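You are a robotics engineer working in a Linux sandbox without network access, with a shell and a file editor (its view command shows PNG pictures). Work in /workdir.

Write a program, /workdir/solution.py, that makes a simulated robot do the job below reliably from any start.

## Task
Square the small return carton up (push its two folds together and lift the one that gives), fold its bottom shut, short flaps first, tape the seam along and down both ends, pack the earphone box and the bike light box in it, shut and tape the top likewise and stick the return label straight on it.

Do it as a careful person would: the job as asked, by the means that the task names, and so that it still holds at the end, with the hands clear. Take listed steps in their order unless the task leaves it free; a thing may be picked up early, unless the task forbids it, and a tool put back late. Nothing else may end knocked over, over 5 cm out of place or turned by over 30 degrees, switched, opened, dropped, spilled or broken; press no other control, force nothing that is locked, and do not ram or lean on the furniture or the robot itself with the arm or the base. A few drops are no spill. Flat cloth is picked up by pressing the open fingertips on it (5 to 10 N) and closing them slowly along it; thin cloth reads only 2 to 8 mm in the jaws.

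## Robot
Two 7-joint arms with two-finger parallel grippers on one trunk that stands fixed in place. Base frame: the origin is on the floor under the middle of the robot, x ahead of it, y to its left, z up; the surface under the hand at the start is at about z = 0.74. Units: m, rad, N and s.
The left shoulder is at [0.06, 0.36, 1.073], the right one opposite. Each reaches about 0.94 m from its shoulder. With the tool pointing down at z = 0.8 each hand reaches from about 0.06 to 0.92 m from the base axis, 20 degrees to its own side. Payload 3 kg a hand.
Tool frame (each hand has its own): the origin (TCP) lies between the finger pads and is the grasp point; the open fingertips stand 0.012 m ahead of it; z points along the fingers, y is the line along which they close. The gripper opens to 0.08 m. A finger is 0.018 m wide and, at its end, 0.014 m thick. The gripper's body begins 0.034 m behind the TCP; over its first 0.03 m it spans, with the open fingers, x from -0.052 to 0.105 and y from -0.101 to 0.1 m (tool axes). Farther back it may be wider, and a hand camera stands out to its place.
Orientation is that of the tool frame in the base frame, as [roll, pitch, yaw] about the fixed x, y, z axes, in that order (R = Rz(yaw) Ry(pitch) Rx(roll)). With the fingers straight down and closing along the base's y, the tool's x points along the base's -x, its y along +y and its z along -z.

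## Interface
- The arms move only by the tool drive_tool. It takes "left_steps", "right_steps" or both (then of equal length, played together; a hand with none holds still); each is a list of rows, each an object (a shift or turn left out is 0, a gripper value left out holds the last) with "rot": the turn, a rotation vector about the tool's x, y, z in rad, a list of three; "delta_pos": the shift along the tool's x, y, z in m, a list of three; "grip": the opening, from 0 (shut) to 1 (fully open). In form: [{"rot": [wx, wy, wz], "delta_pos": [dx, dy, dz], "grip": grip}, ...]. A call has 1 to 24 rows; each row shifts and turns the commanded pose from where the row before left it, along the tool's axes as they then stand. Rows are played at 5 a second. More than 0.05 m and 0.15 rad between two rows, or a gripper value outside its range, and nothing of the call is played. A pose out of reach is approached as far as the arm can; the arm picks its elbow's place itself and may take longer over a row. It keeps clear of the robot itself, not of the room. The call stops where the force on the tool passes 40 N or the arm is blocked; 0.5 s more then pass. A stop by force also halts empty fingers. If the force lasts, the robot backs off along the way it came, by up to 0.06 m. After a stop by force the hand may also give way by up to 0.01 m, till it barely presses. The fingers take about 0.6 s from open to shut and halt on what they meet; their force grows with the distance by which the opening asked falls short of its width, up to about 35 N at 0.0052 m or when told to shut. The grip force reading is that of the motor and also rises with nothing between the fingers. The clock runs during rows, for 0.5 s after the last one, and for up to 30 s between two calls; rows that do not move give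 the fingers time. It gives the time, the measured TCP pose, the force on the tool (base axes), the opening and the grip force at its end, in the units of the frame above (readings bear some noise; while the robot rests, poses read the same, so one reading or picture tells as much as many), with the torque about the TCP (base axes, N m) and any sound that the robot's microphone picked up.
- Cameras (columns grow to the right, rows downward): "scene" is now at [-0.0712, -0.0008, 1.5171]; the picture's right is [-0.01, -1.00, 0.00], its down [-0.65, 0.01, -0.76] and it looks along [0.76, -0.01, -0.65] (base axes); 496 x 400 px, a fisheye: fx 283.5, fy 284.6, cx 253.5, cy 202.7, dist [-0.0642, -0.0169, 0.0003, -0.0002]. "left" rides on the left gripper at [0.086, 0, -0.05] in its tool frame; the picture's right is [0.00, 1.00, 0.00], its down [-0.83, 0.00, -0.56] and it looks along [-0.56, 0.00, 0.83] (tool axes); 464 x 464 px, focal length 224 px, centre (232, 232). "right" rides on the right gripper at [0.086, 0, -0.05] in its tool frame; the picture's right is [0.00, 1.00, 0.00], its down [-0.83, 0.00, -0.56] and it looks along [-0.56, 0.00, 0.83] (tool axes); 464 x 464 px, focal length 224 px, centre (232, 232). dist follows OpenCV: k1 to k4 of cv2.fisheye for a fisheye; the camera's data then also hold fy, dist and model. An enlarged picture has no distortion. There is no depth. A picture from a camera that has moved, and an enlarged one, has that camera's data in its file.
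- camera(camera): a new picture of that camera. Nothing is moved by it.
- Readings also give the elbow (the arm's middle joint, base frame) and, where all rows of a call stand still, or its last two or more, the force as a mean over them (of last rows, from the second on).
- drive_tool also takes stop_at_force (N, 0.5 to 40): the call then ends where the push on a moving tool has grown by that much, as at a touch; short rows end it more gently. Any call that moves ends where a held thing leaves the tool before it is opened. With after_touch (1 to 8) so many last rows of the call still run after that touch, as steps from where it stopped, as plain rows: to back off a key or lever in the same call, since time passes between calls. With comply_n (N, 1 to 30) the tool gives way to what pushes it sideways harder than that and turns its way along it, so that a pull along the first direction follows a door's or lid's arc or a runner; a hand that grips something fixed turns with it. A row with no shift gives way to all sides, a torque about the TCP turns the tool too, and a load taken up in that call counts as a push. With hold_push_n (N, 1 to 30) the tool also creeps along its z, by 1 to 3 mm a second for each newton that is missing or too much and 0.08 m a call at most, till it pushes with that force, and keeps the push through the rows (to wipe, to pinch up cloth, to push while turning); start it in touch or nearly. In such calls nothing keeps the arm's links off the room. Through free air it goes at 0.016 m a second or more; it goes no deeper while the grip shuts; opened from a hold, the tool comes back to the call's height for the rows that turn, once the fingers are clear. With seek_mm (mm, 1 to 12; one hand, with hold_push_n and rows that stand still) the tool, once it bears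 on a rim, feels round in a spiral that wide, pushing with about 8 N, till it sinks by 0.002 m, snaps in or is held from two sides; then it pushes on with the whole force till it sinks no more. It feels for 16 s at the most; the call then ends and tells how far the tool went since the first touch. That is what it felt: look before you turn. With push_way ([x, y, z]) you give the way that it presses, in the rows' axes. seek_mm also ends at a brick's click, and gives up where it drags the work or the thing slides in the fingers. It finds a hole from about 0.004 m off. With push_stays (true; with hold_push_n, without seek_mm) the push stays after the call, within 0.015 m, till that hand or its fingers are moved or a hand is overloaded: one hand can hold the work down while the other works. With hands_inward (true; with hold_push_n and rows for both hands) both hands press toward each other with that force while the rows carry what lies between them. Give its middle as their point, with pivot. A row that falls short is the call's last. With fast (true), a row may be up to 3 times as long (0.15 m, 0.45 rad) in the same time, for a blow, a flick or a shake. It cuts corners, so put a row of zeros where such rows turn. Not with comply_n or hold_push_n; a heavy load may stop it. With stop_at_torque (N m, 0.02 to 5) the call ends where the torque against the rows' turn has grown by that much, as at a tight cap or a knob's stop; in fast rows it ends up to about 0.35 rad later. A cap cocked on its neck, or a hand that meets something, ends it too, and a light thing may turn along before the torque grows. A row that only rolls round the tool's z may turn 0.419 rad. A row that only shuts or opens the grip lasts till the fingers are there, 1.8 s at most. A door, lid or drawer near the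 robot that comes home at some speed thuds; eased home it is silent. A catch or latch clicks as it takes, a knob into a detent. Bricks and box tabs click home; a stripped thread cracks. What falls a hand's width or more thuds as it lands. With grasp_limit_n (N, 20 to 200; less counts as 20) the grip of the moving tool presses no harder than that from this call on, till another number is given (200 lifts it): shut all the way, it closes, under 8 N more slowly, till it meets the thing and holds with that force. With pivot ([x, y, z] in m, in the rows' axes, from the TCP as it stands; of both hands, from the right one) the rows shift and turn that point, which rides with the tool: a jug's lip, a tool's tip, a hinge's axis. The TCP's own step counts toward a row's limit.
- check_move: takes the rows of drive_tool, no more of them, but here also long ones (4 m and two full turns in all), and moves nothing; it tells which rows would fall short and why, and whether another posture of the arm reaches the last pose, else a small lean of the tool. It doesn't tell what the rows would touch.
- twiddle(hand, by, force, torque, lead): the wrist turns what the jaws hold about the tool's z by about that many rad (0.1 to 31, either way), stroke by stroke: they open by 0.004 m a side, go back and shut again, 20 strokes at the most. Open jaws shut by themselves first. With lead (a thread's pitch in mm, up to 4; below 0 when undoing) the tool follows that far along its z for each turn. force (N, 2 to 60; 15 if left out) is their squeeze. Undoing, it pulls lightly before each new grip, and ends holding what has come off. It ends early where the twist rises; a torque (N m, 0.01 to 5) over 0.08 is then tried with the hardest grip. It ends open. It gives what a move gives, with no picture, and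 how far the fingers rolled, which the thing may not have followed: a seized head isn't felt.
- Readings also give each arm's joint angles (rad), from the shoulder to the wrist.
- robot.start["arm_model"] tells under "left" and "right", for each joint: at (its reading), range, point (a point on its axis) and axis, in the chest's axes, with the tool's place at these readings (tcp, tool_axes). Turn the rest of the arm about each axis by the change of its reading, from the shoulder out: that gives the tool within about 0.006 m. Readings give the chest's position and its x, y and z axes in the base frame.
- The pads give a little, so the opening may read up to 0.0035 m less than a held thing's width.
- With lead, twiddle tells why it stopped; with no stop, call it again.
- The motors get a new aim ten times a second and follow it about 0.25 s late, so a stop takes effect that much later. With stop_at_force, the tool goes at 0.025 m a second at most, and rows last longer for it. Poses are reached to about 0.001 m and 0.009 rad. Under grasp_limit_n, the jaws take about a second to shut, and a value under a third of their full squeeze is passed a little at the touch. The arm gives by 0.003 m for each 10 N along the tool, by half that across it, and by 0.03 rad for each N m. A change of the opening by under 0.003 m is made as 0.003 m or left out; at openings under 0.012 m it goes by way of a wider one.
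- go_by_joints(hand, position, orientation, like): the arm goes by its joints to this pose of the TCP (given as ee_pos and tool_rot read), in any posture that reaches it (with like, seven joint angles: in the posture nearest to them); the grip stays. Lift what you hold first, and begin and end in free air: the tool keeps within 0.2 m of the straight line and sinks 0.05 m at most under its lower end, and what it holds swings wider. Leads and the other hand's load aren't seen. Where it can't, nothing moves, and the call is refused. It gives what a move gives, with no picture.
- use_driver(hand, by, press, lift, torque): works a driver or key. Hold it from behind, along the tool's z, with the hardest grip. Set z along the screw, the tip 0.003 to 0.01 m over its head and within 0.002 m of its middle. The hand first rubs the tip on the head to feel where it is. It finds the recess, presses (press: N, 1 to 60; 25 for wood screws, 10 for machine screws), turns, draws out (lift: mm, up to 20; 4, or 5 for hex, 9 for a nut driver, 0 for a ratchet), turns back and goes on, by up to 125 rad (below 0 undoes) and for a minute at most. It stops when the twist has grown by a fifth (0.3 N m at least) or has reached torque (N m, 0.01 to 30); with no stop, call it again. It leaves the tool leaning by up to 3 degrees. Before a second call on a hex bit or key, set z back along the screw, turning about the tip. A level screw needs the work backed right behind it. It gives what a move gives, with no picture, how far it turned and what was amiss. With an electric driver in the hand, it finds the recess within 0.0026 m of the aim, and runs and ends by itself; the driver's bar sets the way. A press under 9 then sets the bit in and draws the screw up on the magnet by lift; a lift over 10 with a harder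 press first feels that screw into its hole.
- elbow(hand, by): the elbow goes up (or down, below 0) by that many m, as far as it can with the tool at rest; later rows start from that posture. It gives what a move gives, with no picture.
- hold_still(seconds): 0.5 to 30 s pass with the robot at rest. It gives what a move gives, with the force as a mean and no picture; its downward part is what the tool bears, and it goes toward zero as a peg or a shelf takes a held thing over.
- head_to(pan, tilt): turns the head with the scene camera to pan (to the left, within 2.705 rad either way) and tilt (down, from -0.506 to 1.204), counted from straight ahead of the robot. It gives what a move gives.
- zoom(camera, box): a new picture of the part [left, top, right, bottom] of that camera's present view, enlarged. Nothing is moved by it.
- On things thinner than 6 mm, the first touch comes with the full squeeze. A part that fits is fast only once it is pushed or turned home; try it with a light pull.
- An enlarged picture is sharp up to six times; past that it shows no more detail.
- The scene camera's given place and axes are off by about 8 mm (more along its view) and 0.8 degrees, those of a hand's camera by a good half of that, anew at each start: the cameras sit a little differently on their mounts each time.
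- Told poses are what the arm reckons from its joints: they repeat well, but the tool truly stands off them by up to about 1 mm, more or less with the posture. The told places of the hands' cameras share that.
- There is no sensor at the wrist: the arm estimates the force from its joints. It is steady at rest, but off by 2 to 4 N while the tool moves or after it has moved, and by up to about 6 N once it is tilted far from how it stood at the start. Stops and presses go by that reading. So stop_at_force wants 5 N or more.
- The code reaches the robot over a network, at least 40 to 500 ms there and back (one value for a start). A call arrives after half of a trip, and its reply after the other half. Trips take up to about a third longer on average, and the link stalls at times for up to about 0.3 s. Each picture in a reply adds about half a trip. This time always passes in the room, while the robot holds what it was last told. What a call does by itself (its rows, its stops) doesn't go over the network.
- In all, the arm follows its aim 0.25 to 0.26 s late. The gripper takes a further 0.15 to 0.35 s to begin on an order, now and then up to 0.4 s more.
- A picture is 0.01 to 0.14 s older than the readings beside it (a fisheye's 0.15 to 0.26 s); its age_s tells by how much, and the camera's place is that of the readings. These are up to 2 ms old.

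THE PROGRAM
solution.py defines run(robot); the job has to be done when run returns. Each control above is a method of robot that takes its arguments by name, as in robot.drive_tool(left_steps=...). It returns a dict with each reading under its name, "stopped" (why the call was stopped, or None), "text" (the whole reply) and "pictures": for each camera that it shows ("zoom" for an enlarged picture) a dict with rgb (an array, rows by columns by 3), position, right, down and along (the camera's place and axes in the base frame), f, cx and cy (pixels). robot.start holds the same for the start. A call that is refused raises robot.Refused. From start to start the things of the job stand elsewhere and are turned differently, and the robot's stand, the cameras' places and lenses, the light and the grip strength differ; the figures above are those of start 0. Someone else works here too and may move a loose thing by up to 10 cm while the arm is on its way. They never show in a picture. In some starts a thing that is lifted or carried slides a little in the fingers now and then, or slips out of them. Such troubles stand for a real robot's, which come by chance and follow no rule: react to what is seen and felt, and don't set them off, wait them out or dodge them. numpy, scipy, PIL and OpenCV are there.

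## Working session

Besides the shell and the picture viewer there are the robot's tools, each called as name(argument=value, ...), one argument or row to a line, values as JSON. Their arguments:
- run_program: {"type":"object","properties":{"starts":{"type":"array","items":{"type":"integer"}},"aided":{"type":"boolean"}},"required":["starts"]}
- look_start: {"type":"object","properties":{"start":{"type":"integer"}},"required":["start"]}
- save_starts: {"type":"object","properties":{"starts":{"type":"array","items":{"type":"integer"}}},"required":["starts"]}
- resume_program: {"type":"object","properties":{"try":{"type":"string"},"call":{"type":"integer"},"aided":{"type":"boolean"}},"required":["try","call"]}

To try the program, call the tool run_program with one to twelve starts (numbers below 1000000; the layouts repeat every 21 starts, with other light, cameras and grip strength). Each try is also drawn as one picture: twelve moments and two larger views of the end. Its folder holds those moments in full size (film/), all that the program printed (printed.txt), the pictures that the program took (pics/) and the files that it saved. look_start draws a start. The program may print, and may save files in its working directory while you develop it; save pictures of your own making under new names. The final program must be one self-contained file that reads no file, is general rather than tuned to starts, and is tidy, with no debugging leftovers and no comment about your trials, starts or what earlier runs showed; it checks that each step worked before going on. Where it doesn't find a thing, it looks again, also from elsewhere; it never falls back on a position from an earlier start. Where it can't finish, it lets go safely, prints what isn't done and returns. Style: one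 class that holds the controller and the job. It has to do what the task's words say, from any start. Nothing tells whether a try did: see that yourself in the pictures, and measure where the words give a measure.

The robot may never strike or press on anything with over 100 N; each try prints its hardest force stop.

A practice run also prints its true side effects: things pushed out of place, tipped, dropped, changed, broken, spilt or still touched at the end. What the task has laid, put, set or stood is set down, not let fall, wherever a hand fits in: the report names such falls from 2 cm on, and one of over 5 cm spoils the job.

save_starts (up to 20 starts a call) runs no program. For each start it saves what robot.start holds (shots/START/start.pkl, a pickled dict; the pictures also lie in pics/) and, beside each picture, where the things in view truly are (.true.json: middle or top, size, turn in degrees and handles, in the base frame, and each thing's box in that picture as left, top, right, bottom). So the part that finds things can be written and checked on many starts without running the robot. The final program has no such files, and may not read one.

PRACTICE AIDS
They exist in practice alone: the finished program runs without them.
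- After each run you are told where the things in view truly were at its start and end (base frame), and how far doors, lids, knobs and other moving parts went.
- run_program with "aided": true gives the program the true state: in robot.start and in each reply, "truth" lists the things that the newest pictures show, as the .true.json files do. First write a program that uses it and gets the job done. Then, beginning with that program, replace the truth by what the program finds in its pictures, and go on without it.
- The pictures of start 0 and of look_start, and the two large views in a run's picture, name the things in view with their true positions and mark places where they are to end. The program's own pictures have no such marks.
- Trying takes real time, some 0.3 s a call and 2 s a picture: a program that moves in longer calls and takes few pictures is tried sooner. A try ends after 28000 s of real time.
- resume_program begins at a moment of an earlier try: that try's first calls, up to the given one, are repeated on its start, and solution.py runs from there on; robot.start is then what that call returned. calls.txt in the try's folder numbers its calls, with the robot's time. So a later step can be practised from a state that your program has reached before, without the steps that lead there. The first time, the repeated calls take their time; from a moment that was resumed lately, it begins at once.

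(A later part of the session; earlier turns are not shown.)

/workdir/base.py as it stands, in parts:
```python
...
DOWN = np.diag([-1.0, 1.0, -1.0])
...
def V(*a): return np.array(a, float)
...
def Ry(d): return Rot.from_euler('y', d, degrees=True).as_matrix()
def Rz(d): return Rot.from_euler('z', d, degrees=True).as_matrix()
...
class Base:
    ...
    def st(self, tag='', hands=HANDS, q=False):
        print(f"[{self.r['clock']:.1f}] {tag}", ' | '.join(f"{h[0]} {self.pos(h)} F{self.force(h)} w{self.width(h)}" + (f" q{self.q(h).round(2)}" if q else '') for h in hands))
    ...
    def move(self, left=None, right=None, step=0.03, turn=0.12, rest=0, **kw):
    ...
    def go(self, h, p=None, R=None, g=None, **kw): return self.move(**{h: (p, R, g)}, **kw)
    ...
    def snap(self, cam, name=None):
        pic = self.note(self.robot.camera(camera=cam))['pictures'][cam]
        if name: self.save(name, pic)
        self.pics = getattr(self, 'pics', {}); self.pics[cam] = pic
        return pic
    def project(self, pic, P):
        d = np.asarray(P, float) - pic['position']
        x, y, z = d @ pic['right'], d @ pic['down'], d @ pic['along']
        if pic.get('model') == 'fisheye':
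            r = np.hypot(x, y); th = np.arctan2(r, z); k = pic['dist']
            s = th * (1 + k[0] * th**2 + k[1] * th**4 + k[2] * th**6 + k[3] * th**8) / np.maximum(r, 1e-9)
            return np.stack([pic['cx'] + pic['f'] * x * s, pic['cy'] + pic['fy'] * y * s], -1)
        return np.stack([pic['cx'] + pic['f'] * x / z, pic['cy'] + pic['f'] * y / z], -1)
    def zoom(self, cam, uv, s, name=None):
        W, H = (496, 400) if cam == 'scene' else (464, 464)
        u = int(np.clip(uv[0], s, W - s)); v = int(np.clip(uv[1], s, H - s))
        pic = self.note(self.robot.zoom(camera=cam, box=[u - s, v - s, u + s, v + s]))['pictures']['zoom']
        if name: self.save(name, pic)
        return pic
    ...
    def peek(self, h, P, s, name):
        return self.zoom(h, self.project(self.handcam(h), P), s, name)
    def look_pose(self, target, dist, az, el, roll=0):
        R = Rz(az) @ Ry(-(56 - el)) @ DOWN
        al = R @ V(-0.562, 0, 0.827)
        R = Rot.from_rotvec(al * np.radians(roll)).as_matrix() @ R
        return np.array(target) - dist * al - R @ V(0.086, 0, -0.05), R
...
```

```bash
cd /workdir && cat exp.py sq.py mk.sh last.sh mont.py kin.py vis.py
```

```text
ROLLER=V(-0.1935,-0.0345,0)
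def gunR(lam,yaw=0):
    return Rz(yaw)@Ry(-lam)@np.column_stack([V(0,0,1),V(1,0,0),V(0,1,0)])
def gp(roller,lam):
    R=gunR(lam); return (np.asarray(roller)-R@ROLLER,R)
def run(robot):
    b=Base(robot)
    b.note(robot.head_to(pan=0.0,tilt=0.75))
    def show(tag):
        b.snap('right',tag)
        print('   ',tag,[(k,{a:v for a,v in t.items() if a not in('name','box','clock')}) for k,t in b.truth.items() if 'tape' in k and t['clock']==b.tick])
    RL=frame([0,-0.4,-1],[1,0,0])
    b.move(left=(V(0.695,0.17,0.85),RL,0.06),right=(V(0.668,-0.279,0.87),DOWN,0.05),step=0.04)
    b.move(left=(V(0.695,0.15,0.7595),),right=(V(0.668,-0.279,0.769),),step=0.02,rest=2); b.st()
    b.grip('right',0); b.st('grip'); print(b.r['right_finger_force'])
    b.go('right',V(0.668,-0.279,0.90),step=0.02,rest=4); b.st('lifted'); print(b.r['right_torque']); show('lifted')
    b.go('right',V(0.62,-0.2,1.08),step=0.03)
    p,R=gp(V(0.78,-0.06,0.85),10)
    b.go('right',p,R,rest=3); b.st('up',q=True); show('up'); b.snap('scene','s')
    b.go('right',*gp(V(0.78,-0.06,0.772),10),step=0.01,rest=3); b.st()
    for z in [0.765,0.763,0.761,0.759]:
        b.go('right',*gp(V(0.78,-0.06,z),10),step=0.002,rest=3); b.st('z%g'%z,['right'])
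    show('down')
    for x in [0.76,0.72,0.68]:
        b.go('right',*gp(V(x,-0.06,0.759),10),step=0.005,rest=3); b.st('x%g'%x,['right']); print(b.r['right_torque'])
    show('drawn'); b.peek('left',[0.72,-0.06,0.76],80,'l')
    b.go('right',*gp(V(0.65,-0.06,0.80),10),step=0.005,rest=3); b.st('lift',['right']); show('lift'); b.peek('left',[0.72,-0.06,0.76],80,'l')
def lean(t): return frame([0,-np.sin(np.radians(t)),-np.cos(np.radians(t))],[1,0,0])
def square(b,yc,top=90):
    tl,trr,el,er=8,-5,0.003,0.009
    zl=0.74+el+0.012*np.cos(np.radians(tl))-0.009*abs(np.sin(np.radians(tl)))
    zr=0.74+er+0.012*np.cos(np.radians(trr))-0.009*abs(np.sin(np.radians(trr)))
    b.move(left=(V(0.695,yc+0.14,0.85),lean(tl),0.055),right=(V(0.695,yc-0.275,0.87),lean(trr),0.055),step=0.04)
    b.move(left=(V(0.695,yc+0.15,zl),lean(tl)),right=(V(0.695,yc-0.275,zr),lean(trr)),step=0.02,rest=2)
    b.go('right',V(0.695,yc-0.22,zr),step=0.002,stop_at_force=6); b.st('touch')
    p0=b.cmd['right'][0].copy(); l0=b.cmd['left'][0].copy()
    d=0.018
    b.move(right=(p0+V(0,d/2,0),),left=(l0-V(0,d/2,0),),step=0.002,rest=1); b.st()
    def arc(th): 
        th=np.radians(th); t0=np.radians(2)
        return p0+V(0,0.15*(np.cos(t0)-np.cos(th)),0.15*(np.sin(th)-np.sin(t0)))
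    def sq(t): return np.interp(t,[0,8,30,50],[d,d,0.004,0.0])/2
    def lp(t):
        k=np.clip((t-30)/60,0,1)
        return (l0+V(0,-sq(t)-0.002*k,0.014*k),lean(tl+np.interp(t,[0,30,90],[0,8,36])))
    ts=[3,4,5,6,8,10,12,15,18,21,24,27,30]
    b.move(right=[(arc(t)+V(0,sq(t),0),) for t in ts],left=[lp(t) for t in ts],rest=2); b.st('30'); b.tr()
    ts=range(33,61,3)
    b.move(right=[(arc(t)+V(0,sq(t),0),) for t in ts],left=[lp(t) for t in ts],rest=2); b.st('60'); b.tr()
    ts=range(63,85,3)
    b.move(right=[(arc(t)+V(0,sq(t),0),) for t in ts],left=[lp(t) for t in ts],rest=2); b.st('90',q=True); b.tr(); b.snap('scene','90')
    return arc
#!/bin/bash
cd /workdir; cat base.py ${1:-exp.py} > solution.py
#!/bin/bash
# montage of the v*.png of the last run
d=$(ls -d /workdir/runs/*/ | tail -1); cd $d; python3 /workdir/mont.py /workdir/tmp/m.png ${1:-3} ${2:-v*.png}; echo $d $(ls ${2:-v*.png})
import sys
from PIL import Image
out=sys.argv[1]; cols=int(sys.argv[2]); fs=sys.argv[3:]
ims=[Image.open(f).convert('RGB') for f in fs]
w=max(i.width for i in ims); h=max(i.height for i in ims)
rows=(len(ims)+cols-1)//cols
W=Image.new('RGB',(w*cols,h*rows))
for k,i in enumerate(ims): W.paste(i,(k%cols*w,k//cols*h))
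W.save(out)
import numpy as np, pickle
from scipy.spatial.transform import Rotation as Rot
from scipy.optimize import least_squares
from base import *
S=pickle.load(open('/workdir/shots/0/start.pkl','rb'))
M={h:{k:np.array(v,float) for k,v in S['arm_model'][h].items()} for h in HANDS}
CH=V(0,0,1.073)
def rod(a,t):
    K=np.array([[0,-a[2],a[1]],[a[2],0,-a[0]],[-a[1],a[0],0]]); return np.eye(3)+np.sin(t)*K+(1-np.cos(t))*K@K
def fk(h,q,full=False):
    m=M[h]; R=np.eye(3); t=np.zeros(3); pts=[]; ax=[]
    for i in range(7):
        a=m['axis'][i]/np.linalg.norm(m['axis'][i]); p=m['point'][i]
        pts.append(R@p+t+CH); ax.append(R@a)
        Ri=rod(a,q[i]-m['at'][i]); t=t+R@(p-Ri@p); R=R@Ri
    p=R@m['tcp']+t+CH; Rt=R@m['tool_axes'].T
    return (p,Rt,np.array(pts),np.array(ax)) if full else (p,Rt)
def ik(h,p,R,q0,it=150,center=0.02):
    lo,hi=M[h]['range'][:,0],M[h]['range'][:,1]; q=np.array(q0,float)
    for k in range(it):
        pc,Rc,pts,ax=fk(h,q,True)
        e=np.r_[p-pc,0.3*Rot.from_matrix(R@Rc.T).as_rotvec()]
        if np.linalg.norm(e)<2e-4 and k>5: break
        J=np.vstack([np.cross(ax,pc-pts).T,0.3*ax.T])
        Jp=J.T@np.linalg.inv(J@J.T+1e-4*np.eye(6))
        g=-(np.clip(0.35-(hi-q),0,None)-np.clip(0.35-(q-lo),0,None))
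        dq=Jp@e+(np.eye(7)-Jp@J)@g*0.5
        dq*=min(1,0.25/max(1e-9,abs(dq).max()))
        q=np.clip(q+dq,lo,hi)
    pc,Rc=fk(h,q); err=np.linalg.norm(np.r_[p-pc,0.3*Rot.from_matrix(R@Rc.T).as_rotvec()])
    return q,err,min((hi-q).min(),(q-lo).min())
HOME={'left':V(0.04,-0.46,0,2.6,0,1.0,0.03),'right':V(0.13,-0.29,0,2.44,0,1.0,0.13)}
def reach(h,p,R,q0=None,n=8):
    q=HOME[h] if q0 is None else q0
    p0,R0=fk(h,q); rv=Rot.from_matrix(R0.T@R).as_rotvec()
    for s in np.linspace(0,1,n+1)[1:]:
        q,err,mg=ik(h,p0+(np.array(p)-p0)*s,R0@Rot.from_rotvec(rv*s).as_matrix(),q,it=40 if s<1 else 200)
    return q,err,mg
if __name__=='__main__':
    print(fk('right',[0.1,0.77,0,1.25,0.01,1.28,0.1],True)[:3])
    print(fk('right',[0,0,0,0,0,0,0],True))
    print(fk('left',[0,0,0,0,0,0,0],True))
import json, numpy as np, cv2
from PIL import Image
from base import *
def load(path):
    d=json.load(open(path.replace('.png','.json'))); d={k:(np.array(v) if isinstance(v,list) else v) for k,v in d.items()}
    d['rgb']=np.array(Image.open(path).convert('RGB')); return d
def proj(pic,P): return Base.project(None,pic,P)
def ray(pic,u,v):
    d=pic['along']+pic['right']*(u-pic['cx'])/pic['f']+pic['down']*(v-pic['cy'])/pic['f']; return d/np.linalg.norm(d)
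def onz(pic,u,v,z):
    d=ray(pic,u,v); return pic['position']+d*(z-pic['position'][2])/d[2]
def tri(obs):
    A=np.zeros((3,3)); b=np.zeros(3)
    for pic,u,v in obs:
        d=ray(pic,u,v); P=np.eye(3)-np.outer(d,d); A+=P; b+=P@pic['position']
    return np.linalg.solve(A,b)
def ortho(pic,z,x0,x1,y0,y1,res=0.0005,grid=0.01):
    xs=np.arange(x1,x0,-res); ys=np.arange(y1,y0,-res)
    P=np.stack(np.broadcast_arrays(xs[:,None],ys[None,:],z),-1).astype(float)
    uv=proj(pic,P).astype(np.float32)-0.5
    im=cv2.remap(pic['rgb'],uv[...,0],uv[...,1],cv2.INTER_CUBIC)
    if grid:
        ov=im.copy()
        for x in np.arange(np.ceil(x0/grid)*grid,x1,grid):
            r=int(round((x1-x)/res)); cv2.line(ov,(0,r),(im.shape[1],r),(0,255,255),1); cv2.putText(im,'%.2f'%x,(0,r),0,0.35,(255,255,0),1)
        for k,y in enumerate(np.arange(np.ceil(y0/grid)*grid,y1,grid)):
            c=int(round((y1-y)/res)); cv2.line(ov,(c,0),(c,im.shape[0]),(0,255,255),1); cv2.putText(im,'%.2f'%y,(c,10+10*(k%2)),0,0.35,(255,255,0),1)
        im=cv2.addWeighted(im,0.8,ov,0.2,0)
    return im
```

View /workdir/start0/pics/000_scene.png

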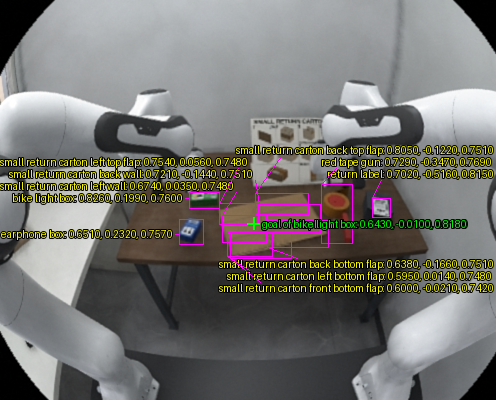

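```bash
cd /workdir && ls shots/3 shots/3/pics; cat shots/3/pics/000_scene.true.json | head -c 5000; ls runs/018_start3 runs/018_start3/film; cat runs/018_start3/printed.txt | tail -30
```

```text
shots/3:
pics
start.pkl

shots/3/pics:
000_left.json
000_left.png
000_left.true.json
000_right.json
000_right.png
000_right.true.json
000_scene.json
000_scene.png
000_scene.true.json
{"time_s": 0.0, "things": [{"name": "earphone box", "centre": [0.612, 0.407, 0.757], "size": [0.054, 0.088, 0.034], "yaw": 27.0, "tilt": 0, "foot_top_z": [0.74, 0.774], "box": [145, 235, 171, 259]}, {"name": "small return carton inside", "top": [0.653, 0.105, 0.818], "size": [0.208, 0.138], "yaw": -90.0}, {"name": "bike light box", "centre": [0.892, 0.083, 0.76], "size": [0.046, 0.115, 0.04], "yaw": -93.0, "tilt": 0, "foot_top_z": [0.74, 0.78], "box": [240, 190, 254, 214]}, {"name": "return label", "centre": [0.738, -0.425, 0.815], "size": [0.066, 0.1, 0.0], "yaw": -90.0, "tilt": 0, "foot_top_z": [0.814, 0.816], "box": [361, 209, 381, 226]}, {"name": "red tape gun", "centre": [0.719, -0.262, 0.769], "size": [0.307, 0.125, 0.058], "yaw": 0.0, "tilt": 0, "foot_top_z": [0.74, 0.798], "handles": [[0.625, -0.279, 0.769]], "box": [313, 204, 347, 262]}, {"name": "small return carton back bottom flap", "centre": [0.609, -0.045, 0.751], "handles": [[0.579, -0.081, 0.751]], "moves": "turns", "axis": [0.0, -1.0, 0.0], "pivot": [0.647, -0.045, 0.751], "now": 0.0, "shut_open": [90.0, 0.0], "box": [247, 245, 308, 263]}, {"name": "small return carton back wall", "centre": [0.695, -0.045, 0.751], "moves": "turns", "axis": [-1.0, 0.0, 0.0], "pivot": [0.695, -0.155, 0.749], "now": 178.0, "shut_open": [90.0, 0.0], "box": [247, 226, 307, 247]}, {"name": "small return carton left bottom flap", "centre": [0.613, 0.14,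 0.748], "handles": [[0.583, 0.116, 0.749]], "moves": "turns", "axis": [0.0, -1.0, 0.03], "pivot": [0.651, 0.14, 0.748], "now": 0.0, "shut_open": [90.0, 0.0], "box": [206, 244, 247, 261]}, {"name": "small return carton back top flap", "centre": [0.781, -0.045, 0.751], "handles": [[0.811, -0.045, 0.751]], "moves": "turns", "axis": [0.0, 1.0, 0.0], "pivot": [0.743, -0.045, 0.751], "now": 0.0, "shut_open": [90.0, 0.0], "box": [249, 215, 303, 228]}, {"name": "small return carton front bottom flap", "centre": [0.609, 0.105, 0.742], "handles": [[0.579, 0.141, 0.742]], "moves": "turns", "axis": [0.0, 1.0, 0.0], "pivot": [0.647, 0.105, 0.742], "now": 0.0, "shut_open": [90.0, 0.0], "box": [206, 247, 265, 263]}, {"name": "label feeder", "centre": [0.771, -0.425, 0.777], "size": [0.12, 0.118, 0.075], "yaw": -90.0, "tilt": 0, "foot_top_z": [0.74, 0.815], "box": [349, 203, 384, 235]}, {"name": "small return carton left wall", "centre": [0.695, 0.14, 0.748], "moves": "turns", "axis": [-1.0, 0.0, 0.0], "pivot": [0.695, 0.065, 0.749], "now": 2.0, "shut_open": [90.0, 0.0], "box": [208, 228, 248, 244]}, {"name": "small return carton left top flap", "centre": [0.777, 0.14, 0.748], "handles": [[0.807, 0.14, 0.748]], "moves": "turns", "axis": [0.0, 1.0, -0.03], "pivot": [0.739, 0.14, 0.748], "now": 0.0, "shut_open": [90.0, 0.0], "box": [212, 215, 249, 228]}, {"name": "small return carton front top flap", "centre": [0.781, 0.105, 0.742], "handles": [[0.811, 0.105, 0.742]], "moves": "turns", "axis": [0.0, -1.0, 0.0], "pivot": [0.743, 0.105, 0.742], "now": 0.0, "shut_open": [90.0, 0.0]}]}runs/018_start3:
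calls.txt
film
film.png
pics
printed.txt
solution.py
v01_lifted.png
v02_up.png
v03_s.png
v04_down.png
v05_drawn.png
v06_l.png
v07_lift.png
v08_l.png

runs/018_start3/film:
00_0s.png
01_7s.png
02_7s.png
03_13s.png
04_18s.png
05_18s.png
06_25s.png
07_25s.png
08_30s.png
09_35s.png
10_35s.png
11_40s.png
[6.8]  l [0.6958 0.1504 0.7641] F[-3.1  4.5 11. ] w0.0601 | r [ 0.6678 -0.2782  0.7695] F[-1.   0.5 -0.1] w0.0499
[8.2] grip l [0.6958 0.1504 0.7641] F[-2.4  3.9 10.5] w0.0601 | r [ 0.6674 -0.2782  0.7698] F[-0.4  0.9  3.3] w0.0218
41.8
[11.0] lifted l [0.6959 0.1503 0.7641] F[-2.9  4.3 11. ] w0.0601 | r [ 0.6681 -0.2788  0.9001] F[ 1.5  2.4 -5.3] w0.0218
[-0.38, 0.46, 0.03]
    lifted [('red tape gun', {'centre': [0.719, -0.261, 0.899], 'size': [0.307, 0.125, 0.058], 'yaw': 0.0, 'tilt': 0, 'foot_top_z': [0.87, 0.929], 'handles': [[0.625, -0.279, 0.899]]})]
[17.9] up l [0.6961 0.1501 0.7641] F[-2.   3.8 10.8] w0.0601 q[ 0.05  0.82  0.25  1.75  0.38  0.54 -1.68] | r [ 0.7797 -0.0593  1.0468] F[ 0.7 -2.5 -7. ] w0.0218 q[-0.09  0.84  0.35  1.34  1.44  1.3   0.82]
    up [('red tape gun', {'centre': [0.806, -0.058, 1.0], 'size': [0.307, 0.125, 0.058], 'yaw': 1.0, 'tilt': 90, 'foot_top_z': [0.838, 1.162], 'handles': [[0.772, -0.059, 1.089]]})]
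[21.3]  l [0.6962 0.1501 0.7641] F[-1.9  3.7 10.7] w0.0601 | r [ 0.7795 -0.0586  0.9688] F[ 0.8 -3.3 -5.9] w0.0218
[23.3] z0.765 r [ 0.7798 -0.0589  0.9621] F[-0.8 -2.7 -6.4] w0.0218
[24.7] z0.763 r [ 0.7795 -0.0592  0.9606] F[ 0.1 -3.1 -5.4] w0.0218
[26.1] z0.761 r [ 0.7801 -0.059   0.9595] F[ 0.9 -1.9 -0.1] w0.0218
[27.5] z0.759 r [ 0.78   -0.0587  0.9595] F[ 0.8 -2.   4.2] w0.0218
    down [('red tape gun', {'centre': [0.806, -0.058, 0.912], 'size': [0.307, 0.125, 0.058], 'yaw': 0.0, 'tilt': 90, 'foot_top_z': [0.75, 1.075], 'handles': [[0.772, -0.058, 1.001]]})]
[29.8] x0.76 r [ 0.7611 -0.0589  0.9592] F[ 3.4 -0.8  4.4] w0.0218
[0.54, -0.3, 0.28]
[32.6] x0.72 r [ 0.721  -0.0588  0.9597] F[ 3.9 -1.8  6. ] w0.0218
[0.56, -0.49, 0.41]
[35.4] x0.68 r [ 0.6812 -0.0587  0.9597] F[ 0.  -2.7  3.3] w0.0218
[0.5, -0.28, -0.06]
    drawn [('red tape gun', {'centre': [0.707, -0.058, 0.913], 'size': [0.307, 0.125, 0.058], 'yaw': 0.0, 'tilt': 90, 'foot_top_z': [0.751, 1.075], 'handles': [[0.673, -0.058, 1.002]]})]
[39.5] lift r [ 0.651  -0.0593  0.9969] F[ 2.2 -3.1 -7.2] w0.0218
    lift [('red tape gun', {'centre': [0.677, -0.058, 0.95], 'size': [0.307, 0.125, 0.058], 'yaw': 1.0, 'tilt': 90, 'foot_top_z': [0.788, 1.112], 'handles': [[0.643, -0.058, 1.039]]})]
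```

```bash
cd /workdir && cat > exp.py <<'EOF'
ROLLER=V(-0.1935,-0.0345,0)
def gunR(lam,yaw=0):
    return Rz(yaw)@Ry(-lam)@np.column_stack([V(0,0,1),V(1,0,0),V(0,1,0)])
def gp(roller,lam):
    R=gunR(lam); return (np.asarray(roller)-R@ROLLER,R)
def run(robot):
    b=Base(robot)
    b.go('left',V(0.695,0.2,0.86))
    p,R=b.look_pose([0.70,-0.06,0.78],0.22,-90,25)
    b.go('left',p,R); b.st(q=True)
    b.snap('left','l'); b.peek('left',[0.68,-0.06,0.79],90,'lz')
    sc=b.snap('scene','s'); b.zoom('scene',b.project(sc,[0.72,-0.06,0.76]),45,'sz')
    b.go('right',*gp(V(0.60,-0.06,0.86),10),step=0.005,rest=3); b.st('lift',['right'])
    b.snap('left','l'); b.zoom('scene',b.project(sc,[0.72,-0.06,0.76]),45,'sz')
EOF
./mk.sh
```

```text
(no output)
```

resume_program(
  try="runs/018_start3",
  call=24,
  aided=true,
)

```text
start 3: the program ran to its end; ended at 49 s after 9 calls; force stops 0; side effects: rt gun is still touched; picture: runs/019_start3/film.png
truly, at the start (base frame, m): earphone box middle [0.612, 0.407, 0.757], turned 27.0 degrees; small return carton inside top [0.653, 0.105, 0.818], turned -90.0 degrees; bike light box middle [0.892, 0.083, 0.76], turned -93.0 degrees; return label middle [0.738, -0.425, 0.815], turned -90.0 degrees; red tape gun middle [0.719, -0.262, 0.769], turned 0.0 degrees; small return carton back bottom flap middle [0.609, -0.045, 0.751], turned to 0.0 degrees (shut 90.0, open 0.0); small return carton back wall middle [0.695, -0.045, 0.751], turned to 178.0 degrees (shut 90.0, open 0.0); small return carton left bottom flap middle [0.613, 0.14, 0.748], turned to 0.0 degrees (shut 90.0, open 0.0); small return carton back top flap middle [0.781, -0.045, 0.751], turned to 0.0 degrees (shut 90.0, open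 0.0); small return carton front bottom flap middle [0.609, 0.105, 0.742], turned to 0.0 degrees (shut 90.0, open 0.0); label feeder middle [0.771, -0.425, 0.777], turned -90.0 degrees; small return carton left wall middle [0.695, 0.14, 0.748], turned to 2.0 degrees (shut 90.0, open 0.0); small return carton left top flap middle [0.777, 0.14, 0.748], turned to 0.0 degrees (shut 90.0, open 0.0); small return carton front top flap middle [0.781, 0.105, 0.742], turned to 0.0 degrees (shut 90.0, open 0.0)
truly, at the end (base frame, m): small return carton middle [0.696, 0.104, 0.742], turned -90.0 degrees; earphone box middle [0.612, 0.407, 0.757], turned 27.0 degrees; small return carton inside top [0.654, 0.104, 0.818], turned -90.0 degrees; bike light box middle [0.892, 0.083, 0.76], turned -93.0 degrees; return label middle [0.738, -0.425, 0.815], turned -90.0 degrees; red tape gun middle [0.626, -0.06, 1.009], turned 0.0 degrees; small return carton back wall middle [0.696, -0.046, 0.751], turned to 178.0 degrees (shut 90.0, open 0.0); small return carton left wall middle [0.696, 0.139, 0.748], turned to 2.0 degrees (shut 90.0, open 0.0); small return carton front top flap middle [0.782, 0.104, 0.742], turned to 0.0 degrees (shut 90.0, open 0.0); small return carton front bottom flap middle [0.61, 0.104, 0.742], turned to 0.0 degrees (shut 90.0, open 0.0); small return carton back top flap middle [0.782, -0.046, 0.751], turned to 0.5 degrees (shut 90.0, open 0.0); small return carton back bottom flap middle [0.609, -0.046, 0.751], turned to 0.0 degrees (shut 90.0, open 0.0); small return carton left top flap middle [0.778, 0.139, 0.748], turned to 0.0 degrees (shut 90.0, open 0.0); small return carton left bottom flap middle [0.613, 0.139, 0.748], turned to 0.0 degrees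 (shut 90.0, open 0.0); small return carton right bottom flap middle [0.613, -0.081, 0.744], turned to -0.0 degrees (shut 90.0, open 0.0); carton leaflet middle [1.099, 0.02, 0.873], turned -90.0 degrees
truly, parts that move: small return carton back bottom flap turns from 90 (shut) to 0 (open) degrees: 0 at the start, 0 to 0 on the way, 0 at the end; small return carton back wall turns from 90 (shut) to 0 (open) degrees: 178 at the start, 178 to 178 on the way, 178 at the end; small return carton left bottom flap turns from 90 (shut) to 0 (open) degrees: 0 at the start, 0 to 0 on the way, 0 at the end; small return carton back top flap turns from 90 (shut) to 0 (open) degrees: 0 at the start, 0 to 0.6 on the way, 0.5 at the end; small return carton front bottom flap turns from 90 (shut) to 0 (open) degrees: 0 at the start, 0 to 0 on the way, 0 at the end; small return carton left wall turns from 90 (shut) to 0 (open) degrees: 2 at the start, 2 to 2 on the way, 2 at the end; small return carton left top flap turns from 90 (shut) to 0 (open) degrees: 0 at the start, 0 to 0 on the way, 0 at the end; small return carton front top flap turns from 90 (shut) to 0 (open) degrees: 0 at the start, 0 to 0 on the way, 0 at the end
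[43.1]  l [0.6986 0.0406 0.8695] F[-1.2  2.5  1.2] w0.0601 q[ 0.09  0.72  0.36  1.68  0.47  0.64 -1.59] | r [ 0.651  -0.0592  0.9972] F[ 1.9 -0.4 -7.2] w0.0218 q[-0.2   0.58  0.43  1.9   1.56  1.29  0.51]
[48.7] lift r [ 0.5999 -0.0609  1.0567] F[ 1.6 -3.  -7.9] w0.0218
```

```bash
cd /workdir && ./last.sh 3
```

```text
/workdir/runs/019_start3/ v01_l.png v02_lz.png v03_s.png v04_sz.png v05_l.png v06_sz.png
```

View /workdir/tmp/m.png

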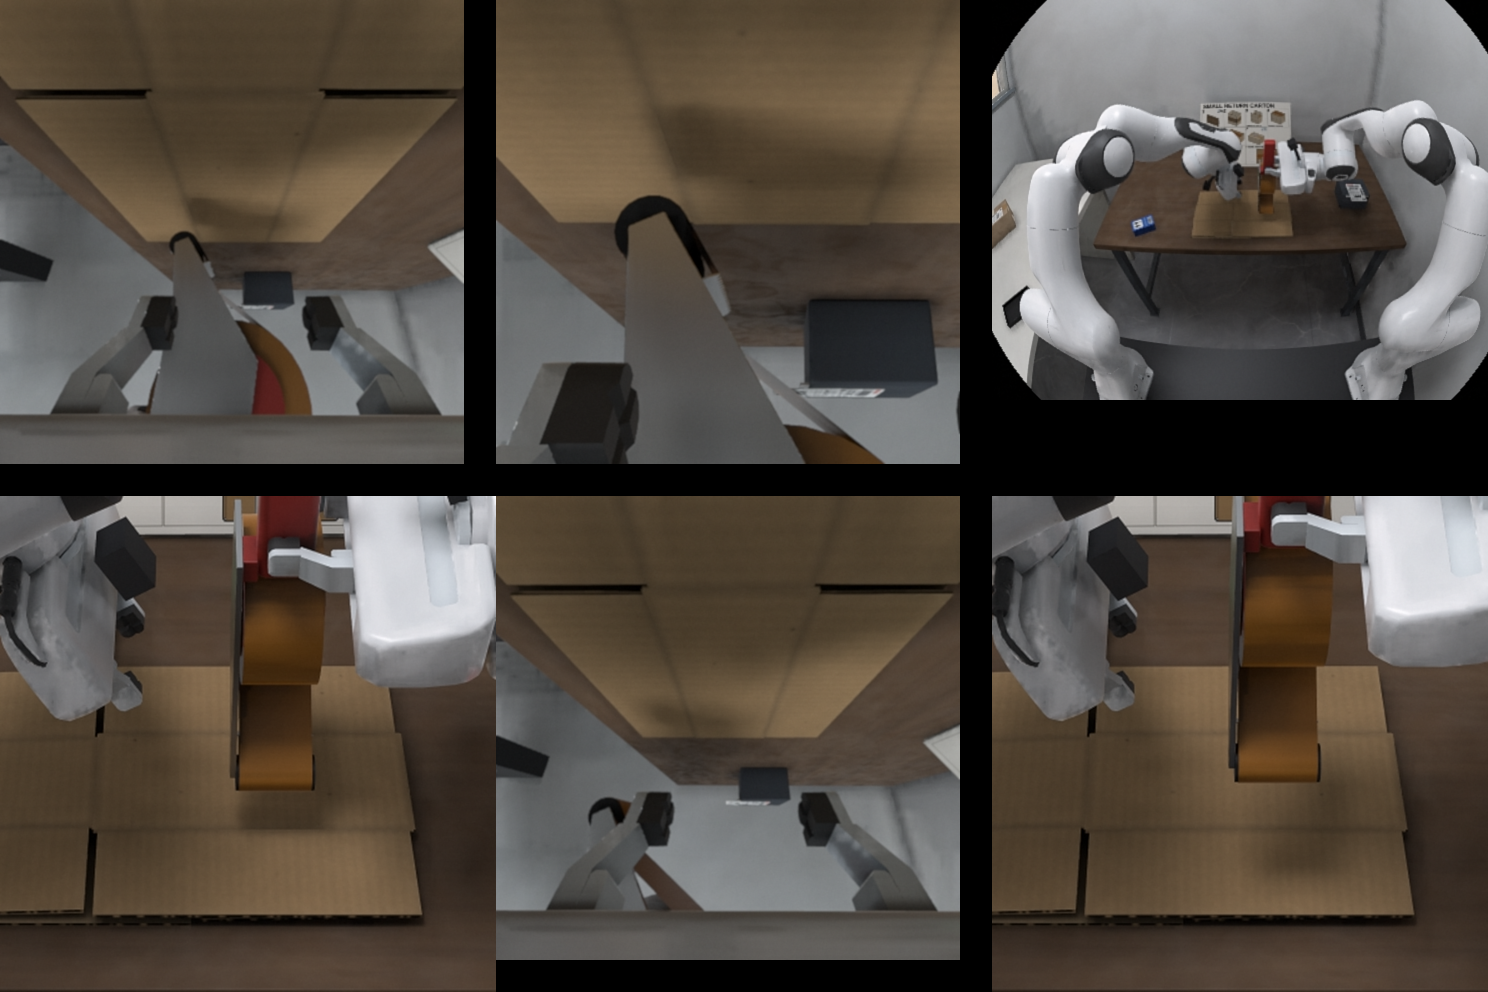

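```bash
cd /workdir && for d in runs/00[1-7]*; do echo $d $(ls $d | grep png); done; ls runs/003_start3/pics | head -30
```

```text
runs/002_start1
runs/003_start3 board.png board2.png board3.png film.png gun.png gun2.png lab.png lab2.png scene.png
runs/004_start3 b.png b_z0.png b_z1.png b_z2.png b_z3.png board.png film.png g0.png r0.png r1.png r2.png r3.png r4.png
runs/005_start3 film.png v01_g0.png
runs/006_start3 film.png v01_g0.png v02_g2.png v03_g3.png v04_l1.png v05_g4.png v06_g4.png
runs/007_start3 film.png v01_a.png v02_b.png v03_b.png v04_c.png v05_s.png
000_left.json
000_left.png
000_right.json
000_right.png
000_scene.json
000_scene.png
004_scene.json
004_scene.png
005_zoom.json
005_zoom.png
007_right.json
007_right.png
008_zoom.json
008_zoom.png
011_right.json
011_right.png
012_zoom.json
012_zoom.png
014_right.json
014_right.png
015_zoom.json
015_zoom.png
```

```bash
cd /workdir && python3 mont.py tmp/m.png 3 runs/003_start3/gun.png runs/003_start3/gun2.png runs/006_start3/v01_g0.png runs/006_start3/v02_g2.png runs/006_start3/v03_g3.png runs/006_start3/v05_g4.png; python3 mont.py tmp/m2.png 2 runs/004_start3/b_z*.png
```

```text
(no output)
```

View /workdir/tmp/m.png

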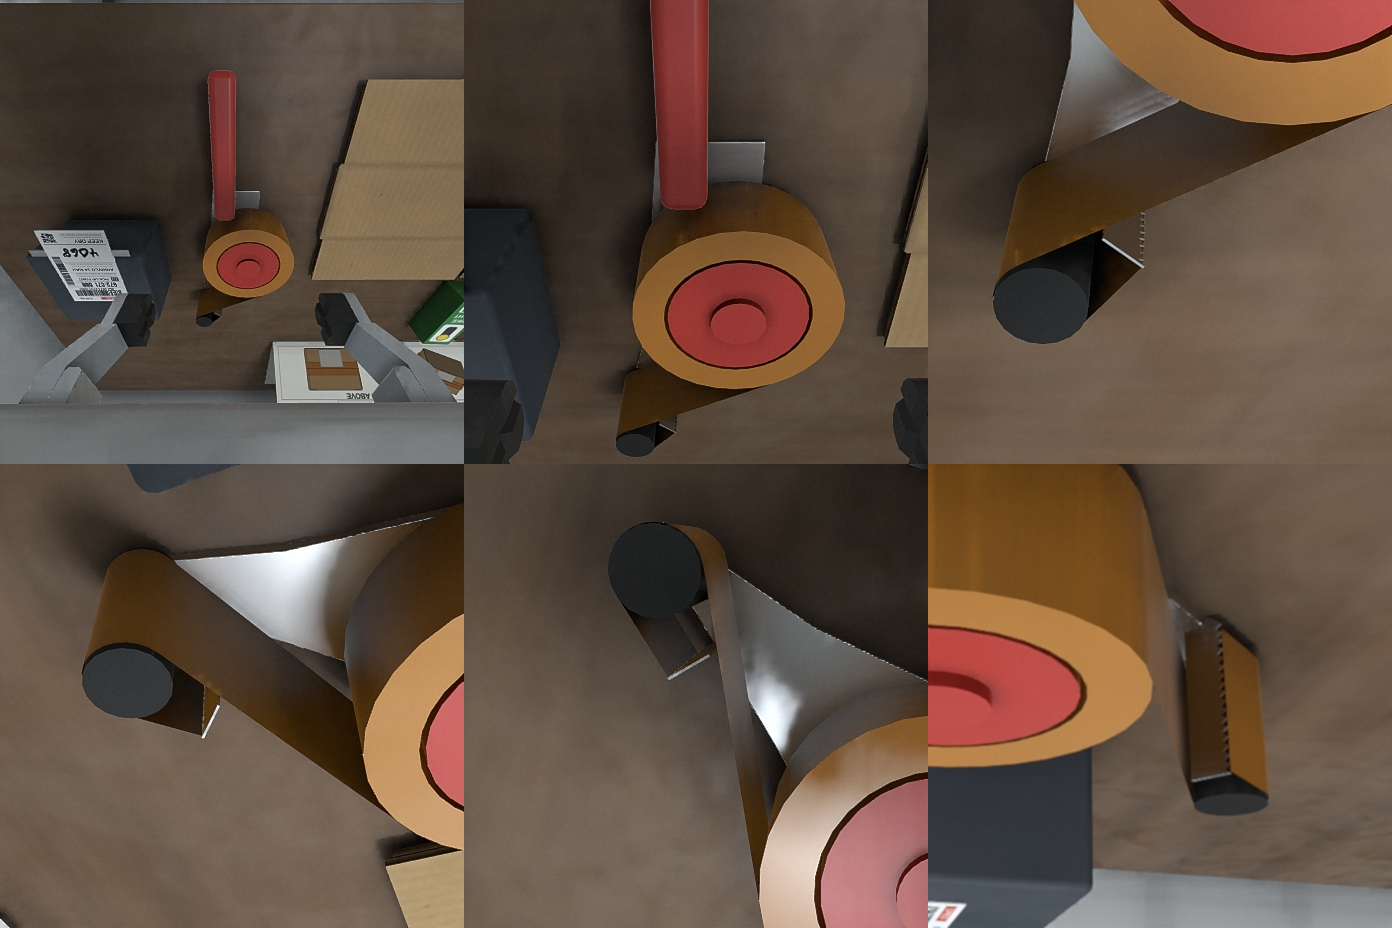

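View /workdir/tmp/m2.png

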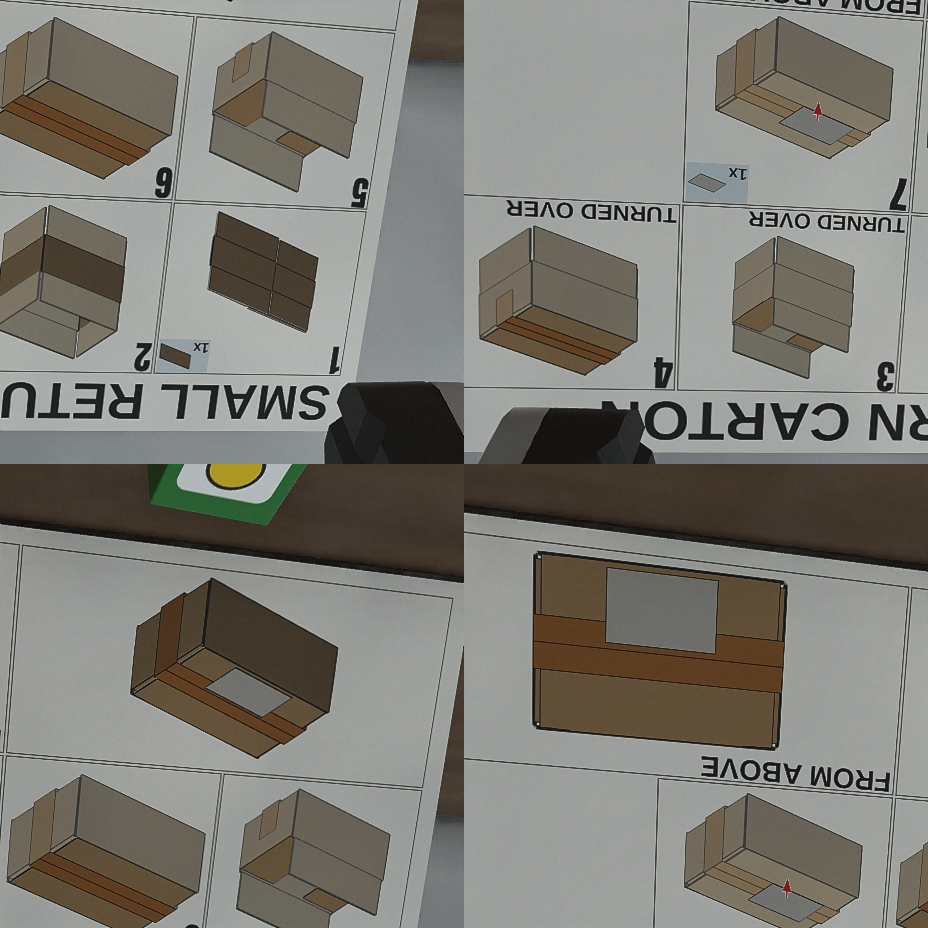

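```bash
cd /workdir
cat > exp.py <<'EOF'
ROLLER=V(-0.1935,-0.0345,0)
def gunR(lam,yaw=0):
    return Rz(yaw)@Ry(-lam)@np.column_stack([V(0,0,1),V(1,0,0),V(0,1,0)])
def gp(roller,lam):
    R=gunR(lam); return (np.asarray(roller)-R@ROLLER,R)
def run(robot):
    b=Base(robot)
    b.move(left=(V(0.6,0.35,0.95),DOWN))
    sc=b.snap('scene')
    for lam,x0,x1 in [(20,0.76,0.66),(-25,0.69,0.63),(0,0.64,0.72)]:
        b.go('right',*gp(V(x0,0.14,0.80),lam),rest=2)
        b.go('right',*gp(V(x0,0.14,0.77),lam),step=0.01,rest=2); b.st('',['right'],q=True)
        b.go('right',*gp(V(x0,0.14,0.755),lam),step=0.002,rest=3); b.st('down',['right'])
        b.go('right',*gp(V(x1,0.14,0.755),lam),step=0.005,rest=3); b.st('drawn',['right'])
        b.go('right',*gp(V(x1-0.04,0.14,0.85),lam),step=0.01,rest=3); b.st('up',['right'])
        b.zoom('scene',b.project(sc,[0.70,0.14,0.76]),45,'sz')
EOF
./mk.sh
```

```text
(no output)
```

resume_program(
  try="runs/018_start3",
  call=24,
  aided=true,
)

```text
start 3: the program ran to its end; ended at 87 s after 20 calls; force stops 0; side effects: rt gun is still touched; picture: runs/020_start3/film.png
truly, at the start (base frame, m): earphone box middle [0.612, 0.407, 0.757], turned 27.0 degrees; small return carton inside top [0.653, 0.105, 0.818], turned -90.0 degrees; bike light box middle [0.892, 0.083, 0.76], turned -93.0 degrees; return label middle [0.738, -0.425, 0.815], turned -90.0 degrees; red tape gun middle [0.719, -0.262, 0.769], turned 0.0 degrees; small return carton back bottom flap middle [0.609, -0.045, 0.751], turned to 0.0 degrees (shut 90.0, open 0.0); small return carton back wall middle [0.695, -0.045, 0.751], turned to 178.0 degrees (shut 90.0, open 0.0); small return carton left bottom flap middle [0.613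, 0.14, 0.748], turned to 0.0 degrees (shut 90.0, open 0.0); small return carton back top flap middle [0.781, -0.045, 0.751], turned to 0.0 degrees (shut 90.0, open 0.0); small return carton front bottom flap middle [0.609, 0.105, 0.742], turned to 0.0 degrees (shut 90.0, open 0.0); label feeder middle [0.771, -0.425, 0.777], turned -90.0 degrees; small return carton left wall middle [0.695, 0.14, 0.748], turned to 2.0 degrees (shut 90.0, open 0.0); small return carton left top flap middle [0.777, 0.14, 0.748], turned to 0.0 degrees (shut 90.0, open 0.0); small return carton front top flap middle [0.781, 0.105, 0.742], turned to 0.0 degrees (shut 90.0, open 0.0)
truly, at the end (base frame, m): small return carton middle [0.695, 0.105, 0.742], turned -90.0 degrees; earphone box middle [0.612, 0.407, 0.757], turned 27.0 degrees; small return carton inside top [0.653, 0.105, 0.818], turned -90.0 degrees; bike light box middle [0.892, 0.083, 0.76], turned -93.0 degrees; return label middle [0.738, -0.425, 0.815], turned -90.0 degrees; red tape gun middle [0.72, 0.141, 1.013], turned -6.0 degrees; small return carton left bottom flap middle [0.612, 0.14, 0.748], turned to 0.0 degrees (shut 90.0, open 0.0); small return carton left wall middle [0.695, 0.141, 0.748], turned to 2.0 degrees (shut 90.0, open 0.0); small return carton front bottom flap middle [0.608, 0.105, 0.742], turned to 0.0 degrees (shut 90.0, open 0.0); small return carton left top flap middle [0.777, 0.141, 0.748], turned to 0.3 degrees (shut 90.0, open 0.0); small return carton front top flap middle [0.781, 0.106, 0.742], turned to 0.0 degrees (shut 90.0, open 0.0); small return carton back wall middle [0.696, -0.044, 0.751], turned to 178.0 degrees (shut 90.0, open 0.0); small return carton back top flap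 middle [0.782, -0.044, 0.751], turned to 0.5 degrees (shut 90.0, open 0.0); small return carton back bottom flap middle [0.61, -0.045, 0.751], turned to 0.0 degrees (shut 90.0, open 0.0); small return carton right bottom flap middle [0.614, -0.08, 0.744], turned to -0.0 degrees (shut 90.0, open 0.0)
truly, parts that move: small return carton back bottom flap turns from 90 (shut) to 0 (open) degrees: 0 at the start, 0 to 0 on the way, 0 at the end; small return carton back wall turns from 90 (shut) to 0 (open) degrees: 178 at the start, 178 to 178 on the way, 178 at the end; small return carton left bottom flap turns from 90 (shut) to 0 (open) degrees: 0 at the start, 0 to 0 on the way, 0 at the end; small return carton back top flap turns from 90 (shut) to 0 (open) degrees: 0 at the start, 0 to 0.5 on the way, 0.5 at the end; small return carton front bottom flap turns from 90 (shut) to 0 (open) degrees: 0 at the start, 0 to 0 on the way, 0 at the end; small return carton left wall turns from 90 (shut) to 0 (open) degrees: 2 at the start, 2 to 2 on the way, 2 at the end; small return carton left top flap turns from 90 (shut) to 0 (open) degrees: 0 at the start, 0 to 0.4 on the way, 0.3 at the end; small return carton front top flap turns from 90 (shut) to 0 (open) degrees: 0 at the start, 0 to 0 on the way, 0 at the end
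[47.7]  r [0.7264 0.1401 0.9637] F[ 0.9 -1.7 -5.3] w0.0218 q[0.19 1.03 0.44 1.22 1.55 1.01 0.51]
[50.5] down r [0.7266 0.1406 0.9539] F[-2.4 -1.4  5.2] w0.0218
[55.7] drawn r [0.6284 0.1403 0.9535] F[ 1.6 -2.4  5.2] w0.0218
[59.1] up r [0.5865 0.1401 1.0434] F[ 0.9 -3.1 -7.6] w0.0218
    TEXT 61.8 ['right hand out of reach, approached as far as the arm can: row 8 (row 8: the arm is stretched; short by 0.009 m and 0.035 rad)']
    TEXT 62.8 ['right hand out of reach, approached as far as the arm can: row 2 (row 2: the arm is stretched; short by 0.011 m and 0.0 rad)']
[62.8]  r [0.7935 0.1397 0.9541] F[-0.9 -0.8 -7. ] w0.0218 q[0.34 1.49 0.4  0.41 1.31 1.1  1.64]
[65.8] down r [0.7926 0.1382 0.9389] F[ 0.4 -1.8 -4.5] w0.0218
[69.4] drawn r [0.7329 0.1394 0.9375] F[ 2.  -2.4 -6. ] w0.0218
[72.8] up r [0.6906 0.1401 1.0306] F[ 0.3 -2.7 -8.5] w0.0218
[76.6]  r [0.6634 0.1397 0.9826] F[-0.1 -2.  -6. ] w0.0218 q[0.04 0.87 0.63 1.54 1.57 0.91 0.7 ]
[79.4] down r [0.6644 0.1401 0.9678] F[ 0.1 -1.7 -5.9] w0.0218
[83.8] drawn r [0.7439 0.1395 0.9702] F[-0.8 -3.1 -5.7] w0.0218
[87.2] up r [0.7013 0.14   1.063 ] F[ 0.9 -2.2 -7.1] w0.0218
```

```bash
cd /workdir && ./last.sh 3
```

```text
/workdir/runs/020_start3/ v01_sz.png v02_sz.png v03_sz.png
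```

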